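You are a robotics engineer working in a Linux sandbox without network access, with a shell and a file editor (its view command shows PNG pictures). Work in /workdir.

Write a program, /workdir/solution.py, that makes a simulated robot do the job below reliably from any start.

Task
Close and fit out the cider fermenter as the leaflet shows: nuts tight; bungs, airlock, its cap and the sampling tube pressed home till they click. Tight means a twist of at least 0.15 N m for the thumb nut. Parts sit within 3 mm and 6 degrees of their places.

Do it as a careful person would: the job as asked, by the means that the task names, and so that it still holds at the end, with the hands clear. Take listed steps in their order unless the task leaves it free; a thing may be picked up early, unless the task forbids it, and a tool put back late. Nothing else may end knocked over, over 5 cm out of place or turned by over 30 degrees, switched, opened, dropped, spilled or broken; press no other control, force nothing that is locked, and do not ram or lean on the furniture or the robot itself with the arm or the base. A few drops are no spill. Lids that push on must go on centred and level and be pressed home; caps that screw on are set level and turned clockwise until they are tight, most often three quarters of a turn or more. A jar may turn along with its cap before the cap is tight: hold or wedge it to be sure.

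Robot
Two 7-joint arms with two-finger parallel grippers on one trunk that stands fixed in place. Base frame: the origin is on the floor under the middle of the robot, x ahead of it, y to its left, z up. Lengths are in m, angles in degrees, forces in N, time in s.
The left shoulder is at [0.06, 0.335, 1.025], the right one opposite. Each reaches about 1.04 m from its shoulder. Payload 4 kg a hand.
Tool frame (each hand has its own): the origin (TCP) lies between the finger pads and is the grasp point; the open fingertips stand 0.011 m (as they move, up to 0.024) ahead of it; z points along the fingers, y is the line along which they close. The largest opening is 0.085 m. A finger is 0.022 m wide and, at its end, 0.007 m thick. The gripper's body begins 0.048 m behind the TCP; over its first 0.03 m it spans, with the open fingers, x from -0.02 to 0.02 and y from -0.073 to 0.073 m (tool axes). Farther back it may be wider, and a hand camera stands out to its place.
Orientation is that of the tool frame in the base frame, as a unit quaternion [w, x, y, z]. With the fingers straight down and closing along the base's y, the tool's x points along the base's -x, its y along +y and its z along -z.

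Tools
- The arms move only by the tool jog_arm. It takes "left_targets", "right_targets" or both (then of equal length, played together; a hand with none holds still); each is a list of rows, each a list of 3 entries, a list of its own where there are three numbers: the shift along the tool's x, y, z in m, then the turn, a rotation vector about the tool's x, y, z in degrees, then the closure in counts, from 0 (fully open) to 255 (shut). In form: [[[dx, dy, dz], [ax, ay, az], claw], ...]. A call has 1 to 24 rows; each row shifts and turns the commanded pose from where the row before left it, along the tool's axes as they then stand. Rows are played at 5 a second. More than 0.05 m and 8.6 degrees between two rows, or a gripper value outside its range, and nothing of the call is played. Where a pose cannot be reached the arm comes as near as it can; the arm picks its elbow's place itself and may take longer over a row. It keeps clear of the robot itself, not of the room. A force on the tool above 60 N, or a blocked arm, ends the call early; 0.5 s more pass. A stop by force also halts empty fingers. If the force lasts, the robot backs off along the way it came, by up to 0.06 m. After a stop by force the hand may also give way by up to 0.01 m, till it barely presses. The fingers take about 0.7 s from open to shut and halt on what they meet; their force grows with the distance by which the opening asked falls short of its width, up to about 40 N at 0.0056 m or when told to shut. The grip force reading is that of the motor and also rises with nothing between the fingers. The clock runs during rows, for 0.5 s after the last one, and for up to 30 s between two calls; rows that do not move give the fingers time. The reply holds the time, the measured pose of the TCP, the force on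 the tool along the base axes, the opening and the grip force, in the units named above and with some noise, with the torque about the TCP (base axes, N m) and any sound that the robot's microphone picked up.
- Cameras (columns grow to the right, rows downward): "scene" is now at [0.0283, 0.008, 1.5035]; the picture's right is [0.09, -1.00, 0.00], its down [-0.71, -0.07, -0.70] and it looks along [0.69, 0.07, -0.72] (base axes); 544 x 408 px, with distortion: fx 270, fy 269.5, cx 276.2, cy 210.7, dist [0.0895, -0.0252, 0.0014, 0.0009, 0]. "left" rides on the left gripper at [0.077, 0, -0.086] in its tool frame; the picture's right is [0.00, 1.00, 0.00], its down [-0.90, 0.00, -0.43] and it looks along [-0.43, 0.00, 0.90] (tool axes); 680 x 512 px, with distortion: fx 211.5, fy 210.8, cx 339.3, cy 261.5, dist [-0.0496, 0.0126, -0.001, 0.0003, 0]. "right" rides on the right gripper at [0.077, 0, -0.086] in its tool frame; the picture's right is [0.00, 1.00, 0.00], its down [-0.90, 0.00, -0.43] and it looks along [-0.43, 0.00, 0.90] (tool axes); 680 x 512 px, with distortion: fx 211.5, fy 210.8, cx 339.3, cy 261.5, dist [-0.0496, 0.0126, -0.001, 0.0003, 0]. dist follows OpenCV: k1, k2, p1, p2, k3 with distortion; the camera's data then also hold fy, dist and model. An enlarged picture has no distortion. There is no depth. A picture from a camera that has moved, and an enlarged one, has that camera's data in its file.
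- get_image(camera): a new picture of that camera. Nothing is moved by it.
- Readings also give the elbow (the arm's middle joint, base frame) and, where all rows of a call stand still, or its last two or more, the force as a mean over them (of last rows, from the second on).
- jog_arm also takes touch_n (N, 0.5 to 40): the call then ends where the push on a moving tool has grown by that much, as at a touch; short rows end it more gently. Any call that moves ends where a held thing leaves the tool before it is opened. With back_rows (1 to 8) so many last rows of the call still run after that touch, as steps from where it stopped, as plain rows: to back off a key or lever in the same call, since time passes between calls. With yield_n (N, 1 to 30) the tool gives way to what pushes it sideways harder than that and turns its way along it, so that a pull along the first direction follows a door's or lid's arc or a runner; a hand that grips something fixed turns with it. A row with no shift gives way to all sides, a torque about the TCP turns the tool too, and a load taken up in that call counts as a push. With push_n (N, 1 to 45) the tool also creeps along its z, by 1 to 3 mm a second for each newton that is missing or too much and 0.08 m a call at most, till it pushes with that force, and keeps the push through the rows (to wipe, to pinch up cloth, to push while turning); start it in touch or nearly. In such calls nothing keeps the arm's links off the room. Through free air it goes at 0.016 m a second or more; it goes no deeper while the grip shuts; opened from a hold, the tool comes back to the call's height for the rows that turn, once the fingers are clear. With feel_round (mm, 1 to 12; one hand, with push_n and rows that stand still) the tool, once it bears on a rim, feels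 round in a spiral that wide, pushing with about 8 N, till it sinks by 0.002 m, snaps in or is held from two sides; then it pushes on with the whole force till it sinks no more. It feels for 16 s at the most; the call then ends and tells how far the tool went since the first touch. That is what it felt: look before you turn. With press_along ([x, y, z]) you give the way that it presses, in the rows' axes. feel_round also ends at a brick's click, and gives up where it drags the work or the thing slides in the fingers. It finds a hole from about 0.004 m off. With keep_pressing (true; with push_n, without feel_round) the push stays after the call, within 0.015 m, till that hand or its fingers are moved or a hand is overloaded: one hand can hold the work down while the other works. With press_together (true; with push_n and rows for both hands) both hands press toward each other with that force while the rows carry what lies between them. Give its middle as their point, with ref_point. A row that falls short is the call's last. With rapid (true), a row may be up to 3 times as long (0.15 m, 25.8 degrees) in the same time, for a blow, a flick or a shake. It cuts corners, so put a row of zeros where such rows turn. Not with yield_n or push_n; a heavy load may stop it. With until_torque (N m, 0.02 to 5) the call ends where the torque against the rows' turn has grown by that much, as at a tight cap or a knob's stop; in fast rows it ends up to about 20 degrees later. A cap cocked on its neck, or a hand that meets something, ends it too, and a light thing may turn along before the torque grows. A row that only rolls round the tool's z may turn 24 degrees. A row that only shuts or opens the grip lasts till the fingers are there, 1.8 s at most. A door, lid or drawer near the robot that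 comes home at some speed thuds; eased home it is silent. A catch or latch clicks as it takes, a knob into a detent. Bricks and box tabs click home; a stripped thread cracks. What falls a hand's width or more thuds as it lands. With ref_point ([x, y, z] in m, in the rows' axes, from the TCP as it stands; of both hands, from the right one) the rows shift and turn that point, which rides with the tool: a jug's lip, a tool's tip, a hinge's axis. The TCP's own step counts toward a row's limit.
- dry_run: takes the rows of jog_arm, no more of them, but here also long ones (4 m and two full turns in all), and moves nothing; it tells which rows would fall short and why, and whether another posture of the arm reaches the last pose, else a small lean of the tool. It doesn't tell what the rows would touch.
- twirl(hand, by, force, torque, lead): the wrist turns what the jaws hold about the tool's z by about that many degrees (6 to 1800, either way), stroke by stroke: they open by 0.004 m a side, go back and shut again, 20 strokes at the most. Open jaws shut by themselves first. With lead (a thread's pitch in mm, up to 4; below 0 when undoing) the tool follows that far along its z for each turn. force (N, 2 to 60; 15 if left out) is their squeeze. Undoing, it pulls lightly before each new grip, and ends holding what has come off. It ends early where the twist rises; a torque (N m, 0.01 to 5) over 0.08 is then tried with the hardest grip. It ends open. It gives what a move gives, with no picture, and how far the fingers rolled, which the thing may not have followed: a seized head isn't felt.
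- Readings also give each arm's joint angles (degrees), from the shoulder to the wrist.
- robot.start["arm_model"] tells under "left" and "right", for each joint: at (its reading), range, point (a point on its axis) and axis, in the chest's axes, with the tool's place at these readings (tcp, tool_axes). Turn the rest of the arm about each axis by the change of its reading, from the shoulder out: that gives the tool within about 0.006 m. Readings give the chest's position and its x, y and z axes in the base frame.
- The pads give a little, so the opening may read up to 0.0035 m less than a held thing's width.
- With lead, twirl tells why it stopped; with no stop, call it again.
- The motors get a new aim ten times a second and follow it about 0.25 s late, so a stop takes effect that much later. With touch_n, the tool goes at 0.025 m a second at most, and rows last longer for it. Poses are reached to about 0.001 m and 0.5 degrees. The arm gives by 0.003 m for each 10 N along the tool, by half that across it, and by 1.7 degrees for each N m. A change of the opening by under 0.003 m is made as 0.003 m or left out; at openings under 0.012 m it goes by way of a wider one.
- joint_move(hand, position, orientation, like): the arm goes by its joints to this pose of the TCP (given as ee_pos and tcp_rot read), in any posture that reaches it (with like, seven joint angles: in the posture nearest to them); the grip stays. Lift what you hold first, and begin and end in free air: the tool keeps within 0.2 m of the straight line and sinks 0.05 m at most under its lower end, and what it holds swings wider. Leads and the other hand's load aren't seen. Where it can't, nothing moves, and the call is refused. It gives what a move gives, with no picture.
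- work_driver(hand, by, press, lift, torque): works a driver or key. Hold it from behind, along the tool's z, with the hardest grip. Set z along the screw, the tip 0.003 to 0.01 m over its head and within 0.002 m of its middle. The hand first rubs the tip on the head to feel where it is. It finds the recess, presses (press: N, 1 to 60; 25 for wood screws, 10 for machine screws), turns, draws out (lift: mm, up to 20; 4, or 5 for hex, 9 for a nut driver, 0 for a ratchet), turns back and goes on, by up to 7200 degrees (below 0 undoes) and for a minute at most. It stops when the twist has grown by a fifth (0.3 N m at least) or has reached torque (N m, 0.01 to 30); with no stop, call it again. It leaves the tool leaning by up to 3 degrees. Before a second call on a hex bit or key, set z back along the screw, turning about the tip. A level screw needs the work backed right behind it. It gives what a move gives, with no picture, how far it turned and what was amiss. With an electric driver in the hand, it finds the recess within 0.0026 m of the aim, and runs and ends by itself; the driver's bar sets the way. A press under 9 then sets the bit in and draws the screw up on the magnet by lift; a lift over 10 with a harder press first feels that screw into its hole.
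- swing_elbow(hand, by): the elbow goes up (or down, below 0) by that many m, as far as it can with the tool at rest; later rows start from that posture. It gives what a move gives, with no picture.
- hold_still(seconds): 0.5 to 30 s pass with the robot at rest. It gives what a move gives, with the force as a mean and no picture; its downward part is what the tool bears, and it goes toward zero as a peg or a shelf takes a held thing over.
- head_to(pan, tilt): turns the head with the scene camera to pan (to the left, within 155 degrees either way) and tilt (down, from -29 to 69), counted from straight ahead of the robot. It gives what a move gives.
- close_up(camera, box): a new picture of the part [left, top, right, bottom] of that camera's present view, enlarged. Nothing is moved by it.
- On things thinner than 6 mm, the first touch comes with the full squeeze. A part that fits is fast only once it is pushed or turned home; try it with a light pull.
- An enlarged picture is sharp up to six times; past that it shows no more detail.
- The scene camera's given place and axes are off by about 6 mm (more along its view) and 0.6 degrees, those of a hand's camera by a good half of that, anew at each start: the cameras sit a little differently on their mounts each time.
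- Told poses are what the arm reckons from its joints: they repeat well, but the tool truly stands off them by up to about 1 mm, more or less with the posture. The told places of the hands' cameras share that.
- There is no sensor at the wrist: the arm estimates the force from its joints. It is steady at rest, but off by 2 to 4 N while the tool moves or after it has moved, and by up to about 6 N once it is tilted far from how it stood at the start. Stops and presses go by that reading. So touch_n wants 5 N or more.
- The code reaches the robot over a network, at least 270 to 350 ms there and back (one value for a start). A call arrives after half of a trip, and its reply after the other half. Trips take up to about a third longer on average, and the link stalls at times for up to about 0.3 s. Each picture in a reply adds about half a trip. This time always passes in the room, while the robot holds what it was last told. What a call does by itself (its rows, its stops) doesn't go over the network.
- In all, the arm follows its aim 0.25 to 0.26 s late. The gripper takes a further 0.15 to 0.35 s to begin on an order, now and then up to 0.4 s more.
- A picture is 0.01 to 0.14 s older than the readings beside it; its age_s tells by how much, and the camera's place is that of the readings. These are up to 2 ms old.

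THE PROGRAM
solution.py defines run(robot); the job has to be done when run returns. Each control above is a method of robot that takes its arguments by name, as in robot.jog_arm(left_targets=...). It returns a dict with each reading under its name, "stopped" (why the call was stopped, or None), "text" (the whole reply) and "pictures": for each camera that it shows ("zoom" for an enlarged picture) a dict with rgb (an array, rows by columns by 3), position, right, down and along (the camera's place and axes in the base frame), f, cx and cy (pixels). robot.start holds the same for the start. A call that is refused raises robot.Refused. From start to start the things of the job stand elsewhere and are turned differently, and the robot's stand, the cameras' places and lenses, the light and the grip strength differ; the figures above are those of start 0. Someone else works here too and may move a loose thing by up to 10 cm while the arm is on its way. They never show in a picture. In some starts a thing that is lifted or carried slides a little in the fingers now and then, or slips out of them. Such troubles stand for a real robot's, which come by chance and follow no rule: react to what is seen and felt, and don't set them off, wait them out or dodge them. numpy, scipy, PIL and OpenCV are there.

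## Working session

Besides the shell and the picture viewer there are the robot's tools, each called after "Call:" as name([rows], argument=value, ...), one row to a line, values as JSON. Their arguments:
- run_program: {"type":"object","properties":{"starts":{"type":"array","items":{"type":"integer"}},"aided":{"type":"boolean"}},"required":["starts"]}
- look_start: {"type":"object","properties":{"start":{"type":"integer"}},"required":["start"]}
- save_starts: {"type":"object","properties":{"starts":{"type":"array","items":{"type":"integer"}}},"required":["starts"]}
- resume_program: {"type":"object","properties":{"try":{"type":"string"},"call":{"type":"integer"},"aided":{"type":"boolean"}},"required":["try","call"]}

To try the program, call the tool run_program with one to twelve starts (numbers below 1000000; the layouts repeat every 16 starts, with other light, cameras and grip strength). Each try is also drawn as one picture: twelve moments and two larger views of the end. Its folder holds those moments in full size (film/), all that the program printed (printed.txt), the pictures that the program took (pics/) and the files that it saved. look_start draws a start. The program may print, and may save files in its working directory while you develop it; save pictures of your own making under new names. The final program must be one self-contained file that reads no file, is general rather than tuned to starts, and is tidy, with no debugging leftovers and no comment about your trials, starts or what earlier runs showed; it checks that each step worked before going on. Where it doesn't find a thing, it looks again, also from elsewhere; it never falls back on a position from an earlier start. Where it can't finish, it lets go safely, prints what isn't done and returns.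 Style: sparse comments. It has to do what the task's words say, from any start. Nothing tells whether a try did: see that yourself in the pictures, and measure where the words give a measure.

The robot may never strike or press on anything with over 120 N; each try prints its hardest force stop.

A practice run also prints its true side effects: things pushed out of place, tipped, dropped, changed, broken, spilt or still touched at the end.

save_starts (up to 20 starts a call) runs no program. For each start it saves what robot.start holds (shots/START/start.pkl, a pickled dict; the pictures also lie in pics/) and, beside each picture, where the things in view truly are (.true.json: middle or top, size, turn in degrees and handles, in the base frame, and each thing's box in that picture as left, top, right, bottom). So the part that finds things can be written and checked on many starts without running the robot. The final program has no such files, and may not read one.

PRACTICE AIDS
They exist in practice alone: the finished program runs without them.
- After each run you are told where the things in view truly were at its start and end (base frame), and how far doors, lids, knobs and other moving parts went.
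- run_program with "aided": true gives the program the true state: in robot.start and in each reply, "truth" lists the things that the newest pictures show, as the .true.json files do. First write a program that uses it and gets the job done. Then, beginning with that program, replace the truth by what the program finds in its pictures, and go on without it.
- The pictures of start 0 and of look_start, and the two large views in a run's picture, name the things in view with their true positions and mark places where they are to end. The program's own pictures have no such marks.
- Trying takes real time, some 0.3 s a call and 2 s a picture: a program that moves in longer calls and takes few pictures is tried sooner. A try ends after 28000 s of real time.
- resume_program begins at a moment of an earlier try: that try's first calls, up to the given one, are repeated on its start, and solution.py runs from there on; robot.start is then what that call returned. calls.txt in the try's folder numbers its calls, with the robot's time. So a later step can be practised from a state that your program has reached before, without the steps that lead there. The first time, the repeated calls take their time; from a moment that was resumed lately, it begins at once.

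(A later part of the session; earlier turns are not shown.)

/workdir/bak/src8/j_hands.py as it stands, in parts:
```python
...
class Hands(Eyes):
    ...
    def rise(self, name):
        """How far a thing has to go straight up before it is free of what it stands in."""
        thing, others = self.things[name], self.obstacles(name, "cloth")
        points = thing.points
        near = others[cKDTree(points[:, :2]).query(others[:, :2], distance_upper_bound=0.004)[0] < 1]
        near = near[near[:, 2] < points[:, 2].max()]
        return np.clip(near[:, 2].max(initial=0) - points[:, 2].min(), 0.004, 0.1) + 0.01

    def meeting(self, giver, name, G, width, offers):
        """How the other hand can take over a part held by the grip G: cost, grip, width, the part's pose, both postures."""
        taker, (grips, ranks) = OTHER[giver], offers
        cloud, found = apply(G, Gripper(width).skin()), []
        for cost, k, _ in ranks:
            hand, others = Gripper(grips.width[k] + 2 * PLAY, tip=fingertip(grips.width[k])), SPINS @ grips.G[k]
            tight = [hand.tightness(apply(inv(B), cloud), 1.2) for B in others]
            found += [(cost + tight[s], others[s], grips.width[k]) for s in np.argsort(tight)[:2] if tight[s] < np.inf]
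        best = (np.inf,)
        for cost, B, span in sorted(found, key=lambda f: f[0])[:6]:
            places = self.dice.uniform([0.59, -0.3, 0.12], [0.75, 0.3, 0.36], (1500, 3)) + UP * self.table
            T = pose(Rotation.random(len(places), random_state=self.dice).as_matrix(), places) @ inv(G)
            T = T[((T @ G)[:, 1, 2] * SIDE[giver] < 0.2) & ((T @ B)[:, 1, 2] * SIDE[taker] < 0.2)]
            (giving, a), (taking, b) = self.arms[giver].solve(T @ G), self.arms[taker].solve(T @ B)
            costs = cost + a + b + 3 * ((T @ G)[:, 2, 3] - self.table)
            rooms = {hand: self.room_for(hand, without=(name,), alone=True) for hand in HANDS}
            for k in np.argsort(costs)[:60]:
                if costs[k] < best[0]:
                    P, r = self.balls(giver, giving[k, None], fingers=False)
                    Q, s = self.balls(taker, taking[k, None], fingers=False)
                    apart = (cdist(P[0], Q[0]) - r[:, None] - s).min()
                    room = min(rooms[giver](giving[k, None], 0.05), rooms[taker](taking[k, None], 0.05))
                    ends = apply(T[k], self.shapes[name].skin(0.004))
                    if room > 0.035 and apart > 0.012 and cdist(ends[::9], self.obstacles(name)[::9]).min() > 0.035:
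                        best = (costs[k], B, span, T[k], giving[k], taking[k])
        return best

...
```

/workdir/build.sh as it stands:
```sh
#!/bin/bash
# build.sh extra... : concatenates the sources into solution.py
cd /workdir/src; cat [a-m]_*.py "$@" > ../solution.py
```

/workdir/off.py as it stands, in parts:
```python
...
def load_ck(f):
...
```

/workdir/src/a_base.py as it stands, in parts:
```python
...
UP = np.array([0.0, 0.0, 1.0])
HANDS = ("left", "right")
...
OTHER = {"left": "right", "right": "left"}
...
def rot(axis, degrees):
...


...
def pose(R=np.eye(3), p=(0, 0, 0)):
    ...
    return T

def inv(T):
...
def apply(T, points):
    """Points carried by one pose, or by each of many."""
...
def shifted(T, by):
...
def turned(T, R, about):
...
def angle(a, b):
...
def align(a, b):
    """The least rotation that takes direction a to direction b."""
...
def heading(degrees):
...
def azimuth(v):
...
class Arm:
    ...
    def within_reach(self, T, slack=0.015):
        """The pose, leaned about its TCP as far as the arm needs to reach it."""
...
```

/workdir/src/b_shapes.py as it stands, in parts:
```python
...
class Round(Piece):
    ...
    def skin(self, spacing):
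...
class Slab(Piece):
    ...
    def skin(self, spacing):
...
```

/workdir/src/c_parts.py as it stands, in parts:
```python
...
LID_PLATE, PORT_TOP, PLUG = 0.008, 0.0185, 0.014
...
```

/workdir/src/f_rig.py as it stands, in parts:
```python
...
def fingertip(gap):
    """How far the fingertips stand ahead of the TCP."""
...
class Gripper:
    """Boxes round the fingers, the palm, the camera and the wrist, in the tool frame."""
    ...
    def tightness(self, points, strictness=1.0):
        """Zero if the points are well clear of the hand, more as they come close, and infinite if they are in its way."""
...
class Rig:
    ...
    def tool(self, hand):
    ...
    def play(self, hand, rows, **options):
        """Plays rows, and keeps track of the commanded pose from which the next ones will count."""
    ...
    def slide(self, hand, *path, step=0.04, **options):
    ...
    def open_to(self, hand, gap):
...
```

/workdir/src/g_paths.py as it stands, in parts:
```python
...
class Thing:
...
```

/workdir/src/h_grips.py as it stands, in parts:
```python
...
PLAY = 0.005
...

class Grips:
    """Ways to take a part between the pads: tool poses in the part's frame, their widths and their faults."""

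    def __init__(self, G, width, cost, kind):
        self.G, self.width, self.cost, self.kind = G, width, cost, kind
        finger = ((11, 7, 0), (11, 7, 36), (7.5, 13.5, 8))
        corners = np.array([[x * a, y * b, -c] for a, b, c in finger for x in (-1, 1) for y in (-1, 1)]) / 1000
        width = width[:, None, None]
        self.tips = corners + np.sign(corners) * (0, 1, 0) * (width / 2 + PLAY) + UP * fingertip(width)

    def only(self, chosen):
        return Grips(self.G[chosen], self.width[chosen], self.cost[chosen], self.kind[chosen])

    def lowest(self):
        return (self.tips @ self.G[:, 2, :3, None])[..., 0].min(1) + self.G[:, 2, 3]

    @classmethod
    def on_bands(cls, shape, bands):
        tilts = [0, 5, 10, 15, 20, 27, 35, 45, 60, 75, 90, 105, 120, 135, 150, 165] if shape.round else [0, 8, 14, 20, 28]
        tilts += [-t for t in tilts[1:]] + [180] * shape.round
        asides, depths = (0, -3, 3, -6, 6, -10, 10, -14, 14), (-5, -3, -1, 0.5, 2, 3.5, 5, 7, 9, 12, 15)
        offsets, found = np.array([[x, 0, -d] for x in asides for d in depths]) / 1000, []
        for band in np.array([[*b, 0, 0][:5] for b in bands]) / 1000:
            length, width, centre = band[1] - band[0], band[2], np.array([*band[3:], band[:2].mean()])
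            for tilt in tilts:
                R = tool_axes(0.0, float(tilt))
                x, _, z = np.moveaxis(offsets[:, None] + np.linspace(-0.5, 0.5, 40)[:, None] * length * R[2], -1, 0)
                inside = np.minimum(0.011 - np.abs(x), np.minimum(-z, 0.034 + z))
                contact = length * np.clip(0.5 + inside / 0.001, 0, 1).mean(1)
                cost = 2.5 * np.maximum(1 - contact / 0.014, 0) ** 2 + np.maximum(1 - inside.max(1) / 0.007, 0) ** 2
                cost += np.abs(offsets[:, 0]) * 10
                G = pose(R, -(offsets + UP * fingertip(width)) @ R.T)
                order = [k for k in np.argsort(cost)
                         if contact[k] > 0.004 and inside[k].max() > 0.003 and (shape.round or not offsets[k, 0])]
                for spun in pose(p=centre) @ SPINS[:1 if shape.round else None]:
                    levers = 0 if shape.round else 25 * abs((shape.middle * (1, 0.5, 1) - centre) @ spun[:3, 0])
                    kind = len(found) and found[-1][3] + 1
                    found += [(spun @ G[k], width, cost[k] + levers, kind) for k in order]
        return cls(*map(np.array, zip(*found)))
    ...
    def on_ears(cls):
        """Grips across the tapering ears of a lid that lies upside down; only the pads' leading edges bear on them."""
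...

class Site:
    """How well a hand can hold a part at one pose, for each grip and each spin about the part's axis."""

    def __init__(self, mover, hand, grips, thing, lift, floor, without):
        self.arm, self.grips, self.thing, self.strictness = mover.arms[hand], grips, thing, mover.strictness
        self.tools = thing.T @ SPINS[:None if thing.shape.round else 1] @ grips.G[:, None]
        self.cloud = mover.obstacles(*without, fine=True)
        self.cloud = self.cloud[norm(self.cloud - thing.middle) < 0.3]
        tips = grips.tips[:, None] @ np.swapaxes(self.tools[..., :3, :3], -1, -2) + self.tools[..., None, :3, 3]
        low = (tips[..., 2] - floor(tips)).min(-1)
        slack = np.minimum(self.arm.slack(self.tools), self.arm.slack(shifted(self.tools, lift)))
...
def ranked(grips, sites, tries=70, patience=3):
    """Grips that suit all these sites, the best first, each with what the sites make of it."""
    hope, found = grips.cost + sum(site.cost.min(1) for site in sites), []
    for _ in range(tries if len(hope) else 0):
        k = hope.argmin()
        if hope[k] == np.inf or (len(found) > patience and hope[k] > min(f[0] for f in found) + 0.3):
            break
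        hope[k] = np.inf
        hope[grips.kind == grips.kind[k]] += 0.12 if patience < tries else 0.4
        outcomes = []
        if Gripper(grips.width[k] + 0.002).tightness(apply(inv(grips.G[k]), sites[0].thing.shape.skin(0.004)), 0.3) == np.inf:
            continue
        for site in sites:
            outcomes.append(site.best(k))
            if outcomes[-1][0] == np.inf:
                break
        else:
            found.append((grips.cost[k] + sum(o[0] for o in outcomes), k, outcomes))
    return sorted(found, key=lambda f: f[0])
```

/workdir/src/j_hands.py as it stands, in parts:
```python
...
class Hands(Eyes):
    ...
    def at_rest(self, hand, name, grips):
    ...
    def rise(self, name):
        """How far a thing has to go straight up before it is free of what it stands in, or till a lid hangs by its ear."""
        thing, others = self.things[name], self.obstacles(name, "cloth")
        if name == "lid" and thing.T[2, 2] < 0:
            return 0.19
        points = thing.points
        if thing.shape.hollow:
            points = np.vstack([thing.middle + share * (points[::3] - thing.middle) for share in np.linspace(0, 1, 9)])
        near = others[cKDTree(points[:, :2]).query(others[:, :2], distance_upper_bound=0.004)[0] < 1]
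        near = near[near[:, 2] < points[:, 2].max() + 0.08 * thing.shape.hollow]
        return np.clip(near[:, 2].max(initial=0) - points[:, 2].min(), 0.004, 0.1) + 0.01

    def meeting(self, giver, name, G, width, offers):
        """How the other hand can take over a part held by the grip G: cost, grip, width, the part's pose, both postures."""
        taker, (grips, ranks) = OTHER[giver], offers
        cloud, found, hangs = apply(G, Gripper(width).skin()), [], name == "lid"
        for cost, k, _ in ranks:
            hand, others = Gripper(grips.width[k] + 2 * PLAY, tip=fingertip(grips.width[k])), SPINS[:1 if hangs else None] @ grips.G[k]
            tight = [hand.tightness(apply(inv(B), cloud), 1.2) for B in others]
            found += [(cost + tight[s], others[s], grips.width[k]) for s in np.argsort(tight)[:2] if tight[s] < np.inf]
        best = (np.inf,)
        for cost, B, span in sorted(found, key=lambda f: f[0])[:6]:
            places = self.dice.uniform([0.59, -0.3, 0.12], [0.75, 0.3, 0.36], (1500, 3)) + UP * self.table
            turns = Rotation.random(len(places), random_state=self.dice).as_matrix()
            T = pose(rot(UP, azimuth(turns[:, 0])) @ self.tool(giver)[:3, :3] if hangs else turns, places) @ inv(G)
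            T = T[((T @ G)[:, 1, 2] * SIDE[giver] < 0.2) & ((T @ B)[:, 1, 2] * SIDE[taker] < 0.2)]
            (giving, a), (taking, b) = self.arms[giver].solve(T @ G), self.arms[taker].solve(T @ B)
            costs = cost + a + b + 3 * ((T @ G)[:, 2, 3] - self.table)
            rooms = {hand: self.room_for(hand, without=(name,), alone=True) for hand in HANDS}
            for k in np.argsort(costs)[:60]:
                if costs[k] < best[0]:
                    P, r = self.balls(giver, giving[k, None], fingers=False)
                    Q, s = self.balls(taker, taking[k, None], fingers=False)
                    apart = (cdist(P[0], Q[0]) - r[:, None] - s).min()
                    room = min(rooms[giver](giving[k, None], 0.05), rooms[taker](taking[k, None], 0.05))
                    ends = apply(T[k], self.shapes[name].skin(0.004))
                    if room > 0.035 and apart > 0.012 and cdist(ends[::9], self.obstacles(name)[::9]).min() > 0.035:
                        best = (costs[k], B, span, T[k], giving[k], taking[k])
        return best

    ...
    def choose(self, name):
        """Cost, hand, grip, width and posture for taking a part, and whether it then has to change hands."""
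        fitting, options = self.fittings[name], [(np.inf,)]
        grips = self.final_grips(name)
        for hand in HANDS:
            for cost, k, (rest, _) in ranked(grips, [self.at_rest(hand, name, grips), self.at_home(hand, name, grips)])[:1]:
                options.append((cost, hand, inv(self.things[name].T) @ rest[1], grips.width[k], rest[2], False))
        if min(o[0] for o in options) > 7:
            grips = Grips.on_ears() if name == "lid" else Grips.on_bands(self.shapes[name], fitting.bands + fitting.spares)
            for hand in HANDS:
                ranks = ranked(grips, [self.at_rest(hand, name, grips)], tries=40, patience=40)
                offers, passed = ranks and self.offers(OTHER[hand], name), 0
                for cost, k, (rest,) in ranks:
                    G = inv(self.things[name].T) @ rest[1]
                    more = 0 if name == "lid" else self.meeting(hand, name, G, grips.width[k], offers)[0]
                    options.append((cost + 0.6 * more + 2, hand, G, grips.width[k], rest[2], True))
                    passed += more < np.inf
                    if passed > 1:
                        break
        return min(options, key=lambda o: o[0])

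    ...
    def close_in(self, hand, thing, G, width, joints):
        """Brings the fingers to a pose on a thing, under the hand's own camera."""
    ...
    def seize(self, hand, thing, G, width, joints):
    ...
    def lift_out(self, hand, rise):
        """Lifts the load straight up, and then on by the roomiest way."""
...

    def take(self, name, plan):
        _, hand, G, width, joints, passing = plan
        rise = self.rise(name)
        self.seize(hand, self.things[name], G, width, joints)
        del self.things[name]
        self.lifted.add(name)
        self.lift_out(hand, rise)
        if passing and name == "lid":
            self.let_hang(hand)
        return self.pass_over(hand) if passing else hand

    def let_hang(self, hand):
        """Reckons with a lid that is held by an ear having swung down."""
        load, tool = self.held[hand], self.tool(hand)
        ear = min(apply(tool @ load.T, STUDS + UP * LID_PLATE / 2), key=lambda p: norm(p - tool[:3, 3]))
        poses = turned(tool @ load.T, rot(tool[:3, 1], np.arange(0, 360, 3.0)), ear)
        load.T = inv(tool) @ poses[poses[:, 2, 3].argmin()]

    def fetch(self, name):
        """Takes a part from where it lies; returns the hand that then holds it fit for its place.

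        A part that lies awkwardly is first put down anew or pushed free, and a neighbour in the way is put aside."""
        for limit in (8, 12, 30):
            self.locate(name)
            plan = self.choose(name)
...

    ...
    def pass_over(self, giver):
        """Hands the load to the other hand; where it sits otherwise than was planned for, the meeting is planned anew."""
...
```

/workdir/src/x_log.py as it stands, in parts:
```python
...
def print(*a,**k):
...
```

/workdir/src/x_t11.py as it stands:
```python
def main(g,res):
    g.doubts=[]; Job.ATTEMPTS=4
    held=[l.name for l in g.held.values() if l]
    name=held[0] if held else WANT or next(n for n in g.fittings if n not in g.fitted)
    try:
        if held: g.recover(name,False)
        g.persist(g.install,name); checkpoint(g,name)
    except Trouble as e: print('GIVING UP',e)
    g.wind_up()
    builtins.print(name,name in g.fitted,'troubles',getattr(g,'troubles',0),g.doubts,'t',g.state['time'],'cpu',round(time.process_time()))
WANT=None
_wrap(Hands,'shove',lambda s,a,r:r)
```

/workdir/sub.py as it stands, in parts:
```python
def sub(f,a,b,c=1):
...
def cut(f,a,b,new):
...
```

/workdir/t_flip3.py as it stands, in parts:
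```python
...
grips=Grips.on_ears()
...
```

```bash
cd /workdir && cp -r src bak/src9_ears && cat sub.py && cat > /tmp/e1.py <<'EOF'
from sub import *
cut('h_grips.py','    @classmethod\n    def on_ears','\n\nclass Site','''    @classmethod
    def on_rim(cls):
        """Grips on the two faces of a lid that lies upside down; the fingers may come in slanting, with little play."""
        edges = [(97, 0), (97, 180), (94, 90), (71.6, 46), (71.6, 134), *[(66, a) for a in range(210, 331, 20)]]
        found = []
        for kind, ((radius, towards), slant, side) in enumerate(product(edges, np.arange(0, 46, 5.0), (1, -1))):
            out, lean = heading(float(towards)), np.radians(slant)
            along, under = UP * np.sin(lean) - out * np.cos(lean), UP * np.cos(lean) + out * np.sin(lean)
            R = np.column_stack([side * np.cross(under, along), side * under, along])
            for depth in (0.016, 0.012, 0.009, 0.007, 0.0055, 0.004):
                gap = LID_PLATE / np.cos(lean) + depth * np.tan(lean) + 0.005
                place = out * radius / 1000 + UP * LID_PLATE + (depth - fingertip(gap)) * along + (0.0012 - gap / 2) * under
                found.append((pose(R, place), gap - 2 * PLAY, 0.015 / depth + radius / 40 + slant / 45 - 2.5, kind))
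        return cls(*map(np.array, zip(*found)), spare=PLAY)
''')
sub('h_grips.py','''    def __init__(self, G, width, cost, kind):
        self.G, self.width, self.cost, self.kind = G, width, cost, kind
''','''    def __init__(self, G, width, cost, kind, spare=0.001):
        self.G, self.width, self.cost, self.kind, self.spare = G, width, cost, kind, spare
''')
sub('h_grips.py','''        if Gripper(grips.width[k] + 0.002).tightness(apply(inv(grips.G[k]), sites[0].thing.shape.skin(0.004)), 0.3) == np.inf:
''','''        hand = Gripper(grips.width[k] + 2 * grips.spare)
        if hand.tightness(apply(inv(grips.G[k]), sites[0].thing.shape.skin(0.004)), 0.3) == np.inf:
''')
sub('j_hands.py','''        cloud, found, hangs = apply(G, Gripper(width).skin()), [], name == "lid"
''','''        cloud, found = apply(G, Gripper(width).skin()), []
''')
sub('j_hands.py','''SPINS[:1 if hangs else None] @ grips.G[k]''','''SPINS[:spins] @ grips.G[k]''')
sub('j_hands.py','''        taker, (grips, ranks) = OTHER[giver], offers
''','''        taker, (grips, ranks), spins = OTHER[giver], offers, None if self.shapes[name].round else 1
''')
sub('j_hands.py','''            T = pose(rot(UP, azimuth(turns[:, 0])) @ self.tool(giver)[:3, :3] if hangs else turns, places) @ inv(G)
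''','''            T = pose(turns, places) @ inv(G)
''')
sub('j_hands.py','Grips.on_ears() if','Grips.on_rim() if')
sub('j_hands.py','''                    more = 0 if name == "lid" else self.meeting(hand, name, G, grips.width[k], offers)[0]
''','''                    more = self.meeting(hand, name, *(in_line(G) if name == "lid" else (G, grips.width[k])), offers)[0]
''')
cut('j_hands.py','    def take(self','    def fetch(self','''    def take(self, name, plan):
        _, hand, G, width, joints, passing = plan
        thing, rise = self.things[name], self.rise(name)
        if passing and name == "lid":
            self.tried.append(thing.T @ G)
            self.close_in(hand, thing, G, width, joints)
            self.open_to(hand, 0)
            rise += 0.18 * max(-self.tool(hand)[2, 2], 0)
            G, self.widths[hand] = in_line(G)
            self.held[hand] = Thing(name, thing.shape, inv(G))
        else:
            self.seize(hand, thing, G, width, joints)
        del self.things[name]
        self.lifted.add(name)
        self.lift_out(hand, rise)
        return self.pass_over(hand) if passing else hand

''')
sub('j_hands.py','''of what it stands in, or till a lid hangs by its ear."""''','''of what it stands in."""''')
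sub('j_hands.py','''        if name == "lid" and thing.T[2, 2] < 0:
            return 0.19
''','')
sub('h_grips.py','''class Grips:
''','''def in_line(G):
    """What becomes of a slanting grip on the lid's rim, and of its width, once the lid has swung into line with the pads."""
    T = inv(G)
    side = np.sign(T[1, 2])
    T = turned(T, align(T[:3, 2], np.array([0, side, 0])), UP * fingertip(LID_PLATE))
    T[1, 3] = -side * LID_PLATE / 2
    return inv(T), LID_PLATE


class Grips:
''')
EOF
PYTHONPATH=/workdir python3 /tmp/e1.py; diff <(cat bak/src8/j_hands.py) src/j_hands.py | head -60; cat off.py; cat t_flip3.py
```

```text
def sub(f,a,b,c=1):
    s=open('/workdir/src/'+f).read(); assert s.count(a)>=1,(f,a); open('/workdir/src/'+f,'w').write(s.replace(a,b) if c==0 else s.replace(a,b,c))
def cut(f,a,b,new):
    s=open('/workdir/src/'+f).read(); i=s.index(a); j=s.index(b,i) if b else len(s); open('/workdir/src/'+f,'w').write(s[:i]+new+s[j:])
38a39,40
>         if thing.shape.hollow:
>             points = np.vstack([thing.middle + share * (points[::3] - thing.middle) for share in np.linspace(0, 1, 9)])
40c42
<         near = near[near[:, 2] < points[:, 2].max()]
---
>         near = near[near[:, 2] < points[:, 2].max() + 0.08 * thing.shape.hollow]
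45c47
<         taker, (grips, ranks) = OTHER[giver], offers
---
>         taker, (grips, ranks), spins = OTHER[giver], offers, None if self.shapes[name].round else 1
48c50
<             hand, others = Gripper(grips.width[k] + 2 * PLAY, tip=fingertip(grips.width[k])), SPINS @ grips.G[k]
---
>             hand, others = Gripper(grips.width[k] + 2 * PLAY, tip=fingertip(grips.width[k])), SPINS[:spins] @ grips.G[k]
54c56,57
<             T = pose(Rotation.random(len(places), random_state=self.dice).as_matrix(), places) @ inv(G)
---
>             turns = Rotation.random(len(places), random_state=self.dice).as_matrix()
>             T = pose(turns, places) @ inv(G)
81,82c84,85
<         if min(o[0] for o in options) > 7 and self.shapes[name].round:
<             grips = Grips.on_bands(self.shapes[name], fitting.bands + fitting.spares)
---
>         if min(o[0] for o in options) > 7:
>             grips = Grips.on_rim() if name == "lid" else Grips.on_bands(self.shapes[name], fitting.bands + fitting.spares)
88c91
<                     more = self.meeting(hand, name, G, grips.width[k], offers)[0]
---
>                     more = self.meeting(hand, name, *(in_line(G) if name == "lid" else (G, grips.width[k])), offers)[0]
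208,209c211,220
<         rise = self.rise(name)
<         self.seize(hand, self.things[name], G, width, joints)
---
>         thing, rise = self.things[name], self.rise(name)
>         if passing and name == "lid":
>             self.tried.append(thing.T @ G)
>             self.close_in(hand, thing, G, width, joints)
>             self.open_to(hand, 0)
>             rise += 0.18 * max(-self.tool(hand)[2, 2], 0)
>             G, self.widths[hand] = in_line(G)
>             self.held[hand] = Thing(name, thing.shape, inv(G))
>         else:
>             self.seize(hand, thing, G, width, joints)
218c229
<         A part that lies awkwardly is first put down anew, and a neighbour in the way is put aside."""
---
>         A part that lies awkwardly is first put down anew or pushed free, and a neighbour in the way is put aside."""
234c245
<             else:
---
>             elif not self.shove(name):
248a260,321
>     def shoves(self, name):
>         """Ways and lengths by which a part can slide to where it is easier to take, the best first."""
>         thing, first, found = self.things[name], self.things[name].T, []
>         points, others, steps = thing.points[::3], self.obstacles(name, "cloth"), np.arange(23) * 0.005
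>         others, far = cKDTree(others[others[:, 2] > self.floor(others) + 0.003]), thing.middle[0] - 0.78
>         for way in heading(np.arange(0, 360, 22.5) + self.dice.uniform(0, 22.5)):
>             swept = points + steps[:, None, None] * way
import glob,json,pickle,sys,time
for f in sorted(glob.glob('/workdir/src/[a-m]_*.py')): exec(compile(open(f).read(),f,'exec'))
exec(open('/workdir/dev.py').read())
np.set_printoptions(precision=4,suppress=True,linewidth=200)
RUNS={s%16:f'runs/00{7 if s<40 else 8}_start{s}/' for s in range(32,48)}; RUNS[16]='runs/008_start53/'
NM={'cider fermenter':'jar','fermenter lid':'lid','airlock bell':'bell'}
def ldview(f,white=None):
    p=loadpic(f); c=p['camera']
    return View(c,p,np.eye(4),[(Gripper(g,h!=c),np.array(T)) for h,(g,T) in zip(HANDS,p['hands'])],p.get('white') if white is None else white)
class Mock:
    class Refused(Exception): pass
    def __init__(s,n): s.start=pickle.load(open(f'/workdir/shots/{n%16}/start.pkl','rb'))
def truth(s): return json.load(open(f'/workdir/sv/s{5 if s==16 else s}_truth.json'))
def survey(s):
    d=RUNS[s]; st=pickle.load(open(d+'state.pkl','rb'))
    g=Hands(Mock(5 if s==16 else s)); g.things['jar']=Thing('jar',g.shapes['jar'],st['jar2']); g.table=st['jar2'][2,3]
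    V=[ldview(d+f'v{k:02d}') for k in range(st['first'],st['n'])]
    for v in V:
        v.T=v.T@inv(st['mounts'][v.camera])@st['mounts2'][v.camera]; v.white=st['whites2'][v.camera]
    return g,V
def against(s,name,T,shape):
    tn={v:k for k,v in NM.items()}.get(name,name); tn='thumb nut' if name in NUTS else tn
    c=[t for t in truth(s) if t['name']==tn]
    if not c: return 'no truth'
    mid=apply(T,shape.middle); t=min(c,key=lambda t:norm(mid-t['centre']))
    e=(mid-t['centre'])*1000; tilt=angle(T[:3,2],UP)
    bad=norm(e)>4 or abs(tilt-t['tilt'])>10
    return f"err {e.round(1)} tilt {tilt:.0f}/{t['tilt']}"+('' if shape.round else f" yaw {azimuth(T[:3,0]):.0f}/{t['yaw']}")+('  <<<<<<<<' if bad else '')
def known(s,g):
    for n,T in pickle.load(open(f'/tmp/th{s}.pkl','rb')).items(): g.things[n]=Thing(n,g.shapes[n],T)

def load_ck(f):
    d=pickle.load(open(f,'rb'))
    class R:
        start=d['start0']
        class Refused(Exception): pass
    g=Job(R); th,he=d.pop('things'),d.pop('held'); g.__dict__.update(d)
    g.things={n:Thing(n,g.shapes[n],T) for n,T in th.items()}; g.held={h:t and Thing(t[0],g.shapes[t[0]],t[1]) for h,t in he.items()}
    if not isinstance(g.clutter,dict):
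        C=g.clutter; tall=set(map(tuple,C[C[:,2]>g.table+0.06,:2].round(4))); k=np.array([tuple(p) in tall for p in C[:,:2].round(4)],bool)
        g.clutter={'cloth':C[~k],'sheet':C[k]}
    return g
def views_of(R,a,b):
    out=[]
    for f in sorted(glob.glob(R+'p????.png')):
        n=int(f[-8:-4])
        if a<=n<=b: v=ldview(f); v.n=n; out.append(v)
    return out
def cks(R): return sorted(int(f.split('_')[-1][:-4]) for f in glob.glob(R+'ck_*.pkl'))
def topmap(V,z,x0,x1,y0,y1,cell=0.0008):
    X,Y=np.meshgrid(np.arange(x1,x0,-cell),np.arange(y1,y0,-cell),indexing='ij'); out=[]
    for v in V:
        uv=v.project(np.stack([X,Y,0*X+z],-1)).astype(np.float32); m=cv2.remap(v.rgb[:,:,::-1],uv[...,0],uv[...,1],cv2.INTER_LINEAR)
        cv2.putText(m,str(getattr(v,'n','')),(3,14),0,0.5,(0,255,255),1); out.append(m)
    return out
def verbose():
    f0=Eyes.try_pose
    def t(self,name,T,views,*a,**k):
        f=f0(self,name,T,views,*a,**k)
        if f: print(f'   try {name} from {apply(T,f.shape.middle).round(3)} ax {T[:3,2].round(2)} -> {apply(f.T,f.shape.middle).round(4)} ax {f.T[:3,2].round(2)} shares {np.round(f.shares,2)} col {f.colour:.2f} merit {f.merit:.2f}')
        return f
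    Eyes.try_pose=t
import re as _re
def call_state(R,n):
    for l in open(R+'log.txt'):
        if l.startswith(f'#{n} '): return l.split()[2],np.array(eval(_re.search(r' p=(\[.*?\])',l)[1])),np.array(eval(_re.search(r' q=(\[.*?\])',l)[1]),float),float(_re.search(r'gap=([0-9.]+)',l)[1])
def tool_at(R,n,pic):
    h,p,q,gap=call_state(R,n); d=json.load(open(R+f'p{pic:04d}.json')); T=np.array(d['hands'][HANDS.index(h)][1]); T[:3,3]=p; return T,gap
def nearest(g,T,gap,extra={}):
    H=Gripper(gap); res=[]
    for name,P in {**{n:apply(t.T,t.shape.skin(0.002)) for n,t in g.things.items()},**extra}.items():
        X=apply(inv(T),P); d=norm(np.maximum(np.abs(X[:,None]-H.centres)-H.halves,0)); i,b=np.unravel_index(d.argmin(),d.shape)
        res.append((d.min(),name,b,X[i],P[i]))
    for d,name,b,X,P in sorted(res,key=lambda r:r[0])[:3]: print(f'    {name} {d*1000:.1f} mm box {b} tool {np.round(X*1000)} at {P.round(3)}')
    C=apply(T,H.corners.reshape(-1,3)); low=C[:,2]-g.floor(C,0); print('    floor',round(low.min()*1000,1),'box',low.argmin()//8,'tilt',round(angle(T[:3,2],-UP)),'y.z',T[2,1].round(2))

def surveys():
    """(tag, layout, job with the jar only, views) for all saved surveys"""
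    for R in sorted(glob.glob('runs/0[2-9][5-9]_start*/')+glob.glob('runs/0[3-9][0-4]_start*/')):
        c=cks(R)
        if not c or c[0]>70: continue
        g=load_ck(R+f'ck_{c[0]}.pkl')
        if 'lid board' not in g.things: continue
        g.things={'jar':g.things['jar']}; g.clutter={'cloth':np.zeros((0,3))}
        yield R[5:-1],int(R.split('start')[1][:-1])%16,g,views_of(R,0,c[0])[-16:]
    for s in range(17):
        g,V=survey(s)
        for k,v in enumerate(V): v.n=k
        yield f'sv{s}',s,g,V
from off import *
g=load_ck('bak/flip220.pkl'); name='lid'; T=g.things[name].T
print(apply(T,STUDS))
grips=Grips.on_ears()
for hand in HANDS:
    site=g.at_rest(hand,name,grips); print(hand,np.isfinite(site.cost).sum())
    for cost,k,(rest,) in ranked(grips,[site],tries=40,patience=40): print('  ',round(cost,2),k,k%3,rest[1][:3,3],'tilt',round(angle(rest[1][:3,2],-UP)),'to lid',round(angle(grips.G[k][:3,2],UP)),rest[2].round())
S=g.clutter['sheet']; S=S[S[:,2]<0.75]
im=np.full((700,700,3),255,np.uint8)
def px(P): return [(int((0.45-p[1])*1200),int((1.2-p[0])*1200)) for p in P]
for c,P in (((0,0,255),S),((0,160,0),g.things['lid'].points),((160,0,0),g.things['lid board'].points[::3]),((0,0,0),g.things['jar'].points[::5])):
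    for u in px(P): cv2.circle(im,u,1,c,-1)
cv2.imwrite('/tmp/a.png',im)
tools=T@grips.G
tips=grips.tips@np.swapaxes(tools[:,:3,:3],-1,-2)+tools[:,None,:3,3]
low=tips[...,2].min(1)-g.table
for k in range(len(tools)):
    if tools[k,0,3]<0.93 and tools[k,2,2]<0 and low[k]>-0.002: print(k,k%3,'tilt',round(angle(tools[k,:3,2],-UP)),'to lid',round(angle(grips.G[k][:3,2],UP)),'az',round(azimuth(tools[k,:3,2])),'low',round(low[k]*1000,1),'slack',[round(g.arms[h].slack(tools[k])*1000) for h in HANDS], 'y.z',tools[k,2,1].round(2))
print((g.things['lid'].points[:,2]-g.table).min())
```

```bash
cd /workdir && sed -i 's/^            turns = Rotation.random(len(places), random_state=self.dice).as_matrix()$/XXX/' src/j_hands.py && python3 - <<'EOF'
s=open('/workdir/src/j_hands.py').read()
s=s.replace("XXX\n            T = pose(turns, places) @ inv(G)\n","            T = pose(Rotation.random(len(places), random_state=self.dice).as_matrix(), places) @ inv(G)\n")
open('/workdir/src/j_hands.py','w').write(s)
EOF
ls runs/035_start132/ck_*.pkl; cat > t_flip4.py <<'EOF'
from off import *
grips=Grips.on_rim(); print(len(grips.G))
for f in ['runs/034_start132/ck_173.pkl','runs/035_start132/ck_185.pkl','bak/flip220.pkl','flat1','flat2','flat3']:
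    if f.startswith('flat'):
        g=load_ck('runs/034_start132/ck_173.pkl')
        x,y,z,a={'1':(0.792,0.283,0.75,20),'2':(0.86,0.12,0.74,100),'3':(0.56,-0.12,0.74,200)}[f[-1]]
        g.things['lid'].T=pose(rot(UP,float(a))@rot([1,0,0],180.0),[x,y,g.table-0.74+z+PORT_TOP])
    else: g=load_ck(f)
    g.held={h:None for h in HANDS}; g.strictness=1; g.tried=[]
    if 'lid' not in g.things: continue
    name='lid'; T=g.things[name].T; print(f,T[:3,3],angle(T[:3,2],UP))
    t=time.time()
    for hand in HANDS:
        site=g.at_rest(hand,name,grips); print(hand,np.isfinite(site.cost).sum())
        for cost,k,(rest,) in ranked(grips,[site],tries=40,patience=40)[:4]: print('  ',round(cost,2),'edge',k//120,'slant',k//12%10*5,'depth',(16,12,9,7,5.5,4)[k%6],rest[1][:3,3],'tilt',round(angle(rest[1][:3,2],-UP)),rest[2].round())
    p=g.choose('lid'); print(p[0],p[1:2],round(time.time()-t,1))
EOF
./py t_flip4.py
```

```text
runs/035_start132/ck_185.pkl
runs/035_start132/ck_204.pkl
runs/035_start132/ck_223.pkl
runs/035_start132/ck_245.pkl
1440
runs/034_start132/ck_173.pkl [0.7549 0.3107 0.7763] 164.5119807847063
left 84
   2.03 edge 4 slant 45 depth 16 [0.731  0.2521 0.7966] tilt 35 [ 21.  59.   0.  67.  44.  54. -33.]
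   2.13 edge 4 slant 45 depth 16 [0.731  0.2521 0.7966] tilt 35 [ 13.  61. -17.  67.  59.  61. 140.]
   2.52 edge 4 slant 45 depth 12 [0.7293 0.2484 0.7991] tilt 35 [ 21.  59.   0.  67.  44.  54. -33.]
   2.59 edge 4 slant 45 depth 12 [0.7293 0.2484 0.7991] tilt 35 [ 13.  61. -17.  67.  59.  61. 140.]
right 64
   2.28 edge 4 slant 45 depth 16 [0.731  0.2521 0.7966] tilt 35 [ 35.  78. -15.  24.   3.  46. 129.]
   2.32 edge 4 slant 45 depth 16 [0.731  0.2521 0.7966] tilt 35 [ 35.  78. -15.  24.   3.  46. -51.]
   2.63 edge 4 slant 45 depth 12 [0.7293 0.2484 0.7991] tilt 35 [ 35.  78. -15.  24.   3.  46. 129.]
   2.7 edge 4 slant 45 depth 12 [0.7293 0.2484 0.7991] tilt 35 [ 35.  78. -15.  24.   3.  46. -51.]
5.109924856183702 ('left',) 1.0
bak/flip220.pkl [0.9265 0.158  0.777 ] 155.4041609897442
left 0
right 0
inf () 0.1
flat1 [0.792  0.283  0.7686] 180.0
left 20
   4.7 edge 8 slant 40 depth 4 [0.766  0.3544 0.7796] tilt 50 [-27.  74. -16.  48. -39.  66.  21.]
   4.7 edge 8 slant 45 depth 4 [0.7668 0.3523 0.7809] tilt 45 [-25.  72. -16.  48. -34.  65.  16.]
   4.72 edge 7 slant 45 depth 4 [0.7446 0.3395 0.7809] tilt 45 [-35.  65. -34.  79. -27.  29.   6.]
   4.74 edge 7 slant 40 depth 4 [0.7432 0.3412 0.7796] tilt 50 [-37.  66. -33.  80. -39.  30.  20.]
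right 4
   5.49 edge 1 slant 40 depth 4 [0.6915 0.2464 0.7796] tilt 50 [ 44.  70. -16.  58.  90.  32.  -7.]
   5.62 edge 1 slant 45 depth 4 [0.6936 0.2472 0.7809] tilt 45 [50. 70.  0. 53. 53. 26. 18.]
   5.8 edge 1 slant 40 depth 4 [0.6915 0.2464 0.7796] tilt 50 [ 38.  73. -31.  58. -79. -40.  -6.]
   5.86 edge 1 slant 45 depth 4 [0.6936 0.2472 0.7809] tilt 45 [ 38.  73. -32.  53. -93. -40.   9.]
7.709628345224219 ('left',) 0.9
flat2 [0.86   0.12   0.7586] 180.0
left 8
   4.65 edge 10 slant 45 depth 4 [0.7962 0.1569 0.7709] tilt 45 [  16.   60.   17.   84. -109.   28.   27.]
   4.82 edge 11 slant 45 depth 4 [0.8126 0.1765 0.7709] tilt 45 [ -9.  66. -16.  68. -49.  28.   6.]
   4.86 edge 11 slant 45 depth 4 [0.8126 0.1765 0.7709] tilt 45 [-26.  79. -62.  68.  44.  27. 123.]
right 0
7.745773283062603 ('left',) 0.5
flat3 [ 0.56   -0.12    0.7586] 180.0
left 8
   4.59 edge 3 slant 40 depth 4 [ 0.4867 -0.0842  0.7696] tilt 50 [ 31.  59. -35. 120. 137.  62. -56.]
   4.62 edge 3 slant 45 depth 4 [ 0.4887 -0.0852  0.7709] tilt 45 [ 29.  57. -37. 117. 131.  54. -49.]
   4.85 edge 3 slant 40 depth 4 [ 0.4867 -0.0842  0.7696] tilt 50 [ 42.  54. -18. 120. -40. -52. -69.]
   4.95 edge 3 slant 45 depth 4 [ 0.4887 -0.0852  0.7709] tilt 45 [ 40.  52. -19. 117. -46. -43. -61.]
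right 20
   4.27 edge 10 slant 40 depth 4 [ 0.534  -0.1914  0.7696] tilt 50 [-25.  55. -18. 115. -81.  35.  72.]
   4.32 edge 10 slant 45 depth 4 [ 0.5348 -0.1893  0.7709] tilt 45 [-23.  52. -19. 115. -78.  30.  65.]
   4.38 edge 9 slant 45 depth 4 [ 0.56   -0.1937  0.7709] tilt 45 [-30.  61. -35.  94. -22.  40.  28.]
   4.39 edge 10 slant 40 depth 4 [ 0.534  -0.1914  0.7696] tilt 50 [ -25.   55.  -18.  115.  -81.   35. -108.]
7.31478488705621 ('right',) 0.9
```

```bash
cd /workdir && sed -i 's/Job.ATTEMPTS=4/Job.ATTEMPTS=3/' src/x_t11.py && ./build.sh x_log.py x_dev.py x_t11.py
```

```text
(no output)
```

Call:
resume_program(try="034_start132", call=173, aided=true)

```text
start 132: the program ran to its end; ended at 503 s after 55 calls; force stops 0; side effects: none; picture: runs/036_start132/film.png
truly, at the start (base frame, m): cider fermenter middle [0.706, 0.022, 0.828], turned -90.0 degrees; seal ring middle [0.809, -0.425, 0.754], turned -126.0 degrees; fermenter lid middle [0.752, 0.336, 0.771], turned -90.0 degrees; airlock bell middle [0.637, -0.374, 0.767], turned -111.0 degrees; thermometer middle [0.844, -0.281, 0.76], turned -24.0 degrees; thumb nut middle [0.519, 0.215, 0.749], turned 135.0 degrees; thumb nut middle [0.69, 0.159, 0.749], turned 111.0 degrees; red bung middle [0.612, 0.44, 0.764], turned -90.0 degrees; blue bung middle [0.613, 0.388, 0.764], turned -90.0 degrees; yellow bung middle [0.549, 0.306, 0.753], turned 37.0 degrees; airlock body middle [0.58, 0.105, 0.756], turned -153.0 degrees; airlock cap middle [0.587, -0.324, 0.762], turned 80.0 degrees; sampling tube middle [0.721, -0.214, 0.81], turned -96.0 degrees; lid board middle [0.708, 0.336, 0.752], turned -90.0 degrees
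truly, at the end (base frame, m): cider fermenter middle [0.706, 0.022, 0.828], turned -90.0 degrees; seal ring middle [0.695, 0.022, 0.89], turned -28.0 degrees; fermenter lid middle [0.708, 0.022, 0.904], turned -90.0 degrees; airlock bell middle [0.627, -0.373, 0.767], turned -100.0 degrees; thermometer middle [0.844, -0.281, 0.76], turned -24.0 degrees; thumb nut middle [0.519, 0.215, 0.749], turned 135.0 degrees; thumb nut middle [0.69, 0.159, 0.749], turned 111.0 degrees; red bung middle [0.612, 0.44, 0.764], turned -90.0 degrees; blue bung middle [0.613, 0.388, 0.764], turned -90.0 degrees; yellow bung middle [0.549, 0.306, 0.753], turned 37.0 degrees; airlock body middle [0.58, 0.105, 0.756], turned -153.0 degrees; airlock cap middle [0.587, -0.324, 0.762], turned 80.0 degrees; sampling tube middle [0.721, -0.214, 0.81], turned -96.0 degrees; lid board middle [0.708, 0.336, 0.752], turned -90.0 degrees
/workdir/runs/034_start132/ck_173.pkl 0.8610365985079953 374.3 [[0.6816, 0.3816, 0.9113], [0.5002, -0.52, 1.0999]]
lid True troubles 3 [] t 502.4 cpu 14
```

```bash
cd /workdir && head -30 runs/036_start132/out.txt; ./lg 036_start132 178 205
```

```text
resumed /workdir/runs/034_start132/ck_173.pkl 374.3 374.1
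   locate lid [0.761 0.296 0.771] m0.83 err [ 0.5 -0.1  0.3] tilt 165/165 # 177
   choose lid c5.2 right tilt 135 w22 HO # 177
   seize left ('lid', 0.0293) # 205
   pass_over right 0.0293 # 207
lid left 0.0293 lean 38 455.9
  p[213, 215] place [0.   0.63] sh [0.0, 0.9] part [0.77 0.71] off [-0.2  0.2 -1.6] [-0.1  0.3 -0.1] u0.14
  p[217, 218] place [0.   0.66] sh [0.0, 0.8] part [0.76 0.71] off [ 0.2  0.  -0.1] [ 0. -0. -0.] u0.13
  p[221, 222] place [0.47 0.81] sh [0.6, 0.5] part [0.76 0.71] off [0.  0.3 0.1] [ 0.  -0.1 -0. ] u0.13
   entered lid [0.1 0.3 0.2]
   inspect lid [225, 226] [0.82 0.72] [1.7  1.88] [0.1 0.3 0.2]
   is_home lid True err [0.7 0.7 0.2] tilt 0/0 # 226
The lid is in place.
== checkpoint lid: call 226 t=490.6 cpu=14
#178 jog right {} rows=2 t=388.2 p=[0.5002, -0.5199, 1.0999] q=[-97, 23, -77, 97, 0, 50, 41] F=[-0.6, 1.5, 1.1] gap=0.0328 | 
#179 jm left {to [0.5, 0.52, 1.1], } rows=0 t=393.7 p=[0.4994, 0.5199, 1.0996] q=[-97, 23, -77, 97, 0, 50, 42] F=[-0.2, -0.2, -2.7] gap=0.04 | 
#180 jm right {to [0.714, -0.3, 1.104], } rows=0 t=397.4 p=[0.714, -0.2996, 1.1038] q=[-40, 38, -57, 73, 10, 48, 75] F=[-0.8, 0.5, -2.3] gap=0.0328 | 
#181 jm right {to [0.717, 0.125, 1.046], } rows=0 t=400.7 p=[0.7175, 0.1254, 1.0455] q=[14, 51, -39, 50, 20, 47, 109] F=[1.9, -0.5, -0.2] gap=0.0328 | 
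#182 jm right {to [0.686, 0.186, 0.912], } rows=0 t=402.9 p=[0.6869, 0.1848, 0.9124] q=[22, 60, -36, 52, 27, 41, 116] F=[0.7, 1.2, -1.5] gap=0.0328 | 
#183 jog right {} rows=5 t=405.4 p=[0.7166, 0.2308, 0.8342] q=[28, 72, -35, 36, 28, 43, 119] F=[0.2, 0.9, -0.9] gap=0.0328 | 
#184 close_up  {'camera': 'right', 
#185 jog right {} rows=2 t=407.2 p=[0.7222, 0.2408, 0.8164] q=[29, 76, -35, 31, 28, 44, 121] F=[-0.5, 0.9, 0.6] gap=0.0328 | 
#186 jog right {'touch_n': 7} rows=9 t=409.9 p=[0.7302, 0.2522, 0.7955] q=[32, 81, -36, 23, 27, 47, 123] F=[-0.2, 1.2, -1.8] gap=0.0328 | 
#187 jog right {} rows=2 t=411.5 p=[0.7329, 0.2548, 0.8059] q=[31, 80, -37, 25, 27, 45, 124] F=[-3.3, -2.2, 4.9] gap=0.0212 | 
#188 jog right {} rows=22 t=416.5 p=[0.7298, 0.2535, 0.953] q=[36, 76, -35, 2, 22, 68, 128] F=[1.0, 0.5, -2.2] gap=0.0081 | right hand out of reach, approached as far as the arm can: row 21 (row 21: joint 4 at its end (1 is at the
#189 jog right {} rows=5 t=418.3 p=[0.6939, 0.2168, 0.9829] q=[27, 60, -35, 38, 23, 52, 119] F=[2.1, 1.7, -2.5] gap=0.0081 | 
#190 jm right {to [0.607, 0.185, 0.998], } rows=0 t=422.1 p=[0.6076, 0.1847, 0.9981] q=[23, 59, -34, 33, 0, 74, 74] F=[0.0, 2.1, -2.7] gap=0.0081 | 
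#191 jm right {to [0.637, -0.002, 0.982], } rows=0 t=426.5 p=[0.6367, -0.0019, 0.9822] q=[2, 74, -33, 22, -27, 101, 14] F=[0.3, 3.0, -3.3] gap=0.0081 | 
#192 jog left {} rows=2 t=428.3 p=[0.4997, 0.5199, 1.0996] q=[-97, 23, -77, 97, -1, 50, 42] F=[-0.6, -0.8, -1.3] gap=0.0853 | 
#193 jm left {to [0.54, 0.107, 1.026], } rows=0 t=432.2 p=[0.5395, 0.1073, 1.0262] q=[-34, 29, -61, 102, -1, 34, 0] F=[-1.3, 0.8, -1.1] gap=0.0853 | 
#194 close_up  {'camera': 'left', 
#195 jm left {to [0.59, 0.146, 1.003], } rows=0 t=435.5 p=[0.5902, 0.1467, 1.0036] q=[-38, 66, -53, 80, -35, 66, -34] F=[-1.1, 1.9, -0.6] gap=0.0853 | 
#196 close_up  {'camera': 'left', 
#197 close_up  {'camera': 'right', 
#198 jog left {} rows=2 t=439.1 p=[0.59, 0.1465, 1.0037] q=[-38, 66, -53, 80, -35, 66, -34] F=[-1.1, 1.8, -0.5] gap=0.0397 | 
#199 jm left {to [0.532, 0.092, 1.073], } rows=0 t=442.5 p=[0.5322, 0.092, 1.0729] q=[-31, 36, -52, 88, -27, 59, 16] F=[-1.2, 1.8, -1.7] gap=0.0397 | 
#200 jm left {to [0.603, 0.112, 1.02], } rows=0 t=445.6 p=[0.6032, 0.1115, 1.0198] q=[-26, 33, -54, 93, 4, 35, 58] F=[-0.5, 0.0, -0.8] gap=0.0397 | 
#201 jog left {} rows=1 t=446.5 p=[0.6081, 0.1049, 1.0075] q=[-24, 34, -52, 93, 5, 34, 57] F=[-0.4, -0.1, -0.2] gap=0.0397 | 
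#202 close_up  {'camera': 'left', 
#203 jog left {} rows=2 t=448.3 p=[0.6156, 0.0931, 0.9921] q=[-21, 36, -50, 93, 6, 32, 56] F=[-0.6, 0.2, -1.8] gap=0.0397 | 
#204 jog left {'touch_n': 7} rows=9 t=450.9 p=[0.6233, 0.0807, 0.9726] q=[-18, 38, -48, 93, 7, 29, 55] F=[-0.3, 0.4, -0.1] gap=0.0397 | 
#205 jog left {} rows=2 t=452.5 p=[0.6234, 0.0811, 0.9731] q=[-19, 38, -48, 93, 7, 28, 55] F=[-0.1, 1.3, 0.4] gap=0.0293 | 
>>    seize left ('lid', 0.0293) # 205
```

```bash
cd /workdir && grep -n "def within_reach" -B8 -A12 src/f_rig.py; cat > /tmp/e2.py <<'EOF'
from sub import *
cut('j_hands.py','    def take(self','    def fetch(self','''    def scoop(self, hand, lid, G, width, joints):
        """Pinches the rim of a lid that lies upside down, and lifts it till it has swung into line with the fingers."""
        self.tried.append(lid.T @ G)
        self.close_in(hand, lid, G, width, joints)
        self.open_to(hand, 0)
        G, self.widths[hand] = in_line(G)
        self.held[hand], tool = Thing(lid.name, lid.shape, inv(G)), self.aims[hand]
        self.slide(hand, self.arms[hand].within_reach(shifted(tool, UP * -0.18 * min(tool[2, 2], 0)), 0.08), step=0.008)

    def take(self, name, plan):
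        _, hand, G, width, joints, passing = plan
        rise, grasp = self.rise(name), self.scoop if passing and name == "lid" else self.seize
        grasp(hand, self.things[name], G, width, joints)
        del self.things[name]
        self.lifted.add(name)
        self.lift_out(hand, rise)
        return self.pass_over(hand) if passing else hand

''')
EOF
PYTHONPATH=/workdir python3 /tmp/e2.py; ./build.sh x_log.py x_dev.py x_t11.py
```

```text
(no output)
```

Call:
resume_program(try="035_start132", call=185, aided=true)

```text
start 132: the program ran to its end; ended at 540 s after 59 calls; force stops 0; side effects: none; picture: runs/037_start132/film.png
truly, at the start (base frame, m): cider fermenter middle [0.706, 0.022, 0.828], turned -90.0 degrees; seal ring middle [0.809, -0.425, 0.754], turned -126.0 degrees; fermenter lid middle [0.752, 0.336, 0.771], turned -90.0 degrees; airlock bell middle [0.637, -0.374, 0.767], turned -111.0 degrees; thermometer middle [0.844, -0.281, 0.76], turned -24.0 degrees; thumb nut middle [0.519, 0.215, 0.749], turned 135.0 degrees; thumb nut middle [0.69, 0.159, 0.749], turned 111.0 degrees; red bung middle [0.612, 0.44, 0.764], turned -90.0 degrees; blue bung middle [0.613, 0.388, 0.764], turned -90.0 degrees; yellow bung middle [0.549, 0.306, 0.753], turned 37.0 degrees; airlock body middle [0.58, 0.105, 0.756], turned -153.0 degrees; airlock cap middle [0.587, -0.324, 0.762], turned 80.0 degrees; sampling tube middle [0.721, -0.214, 0.81], turned -96.0 degrees; lid board middle [0.708, 0.336, 0.752], turned -90.0 degrees
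truly, at the end (base frame, m): cider fermenter middle [0.706, 0.022, 0.828], turned -90.0 degrees; seal ring middle [0.695, 0.022, 0.89], turned -28.0 degrees; fermenter lid middle [0.708, 0.021, 0.904], turned -90.0 degrees; airlock bell middle [0.627, -0.373, 0.767], turned -100.0 degrees; thermometer middle [0.844, -0.281, 0.76], turned -24.0 degrees; thumb nut middle [0.519, 0.215, 0.749], turned 135.0 degrees; thumb nut middle [0.69, 0.159, 0.749], turned 111.0 degrees; red bung middle [0.612, 0.44, 0.764], turned -90.0 degrees; blue bung middle [0.613, 0.388, 0.764], turned -90.0 degrees; yellow bung middle [0.549, 0.306, 0.753], turned 37.0 degrees; airlock body middle [0.58, 0.105, 0.756], turned -153.0 degrees; airlock cap middle [0.587, -0.324, 0.762], turned 80.0 degrees; sampling tube middle [0.721, -0.214, 0.81], turned -96.0 degrees; lid board middle [0.708, 0.336, 0.752], turned -90.0 degrees
/workdir/runs/035_start132/ck_185.pkl 0.4236067977501543 399.6 [[0.6714, 0.2797, 0.8341], [0.5001, -0.52, 1.0999]]
lid True troubles 4 [] t 540.0 cpu 24
```

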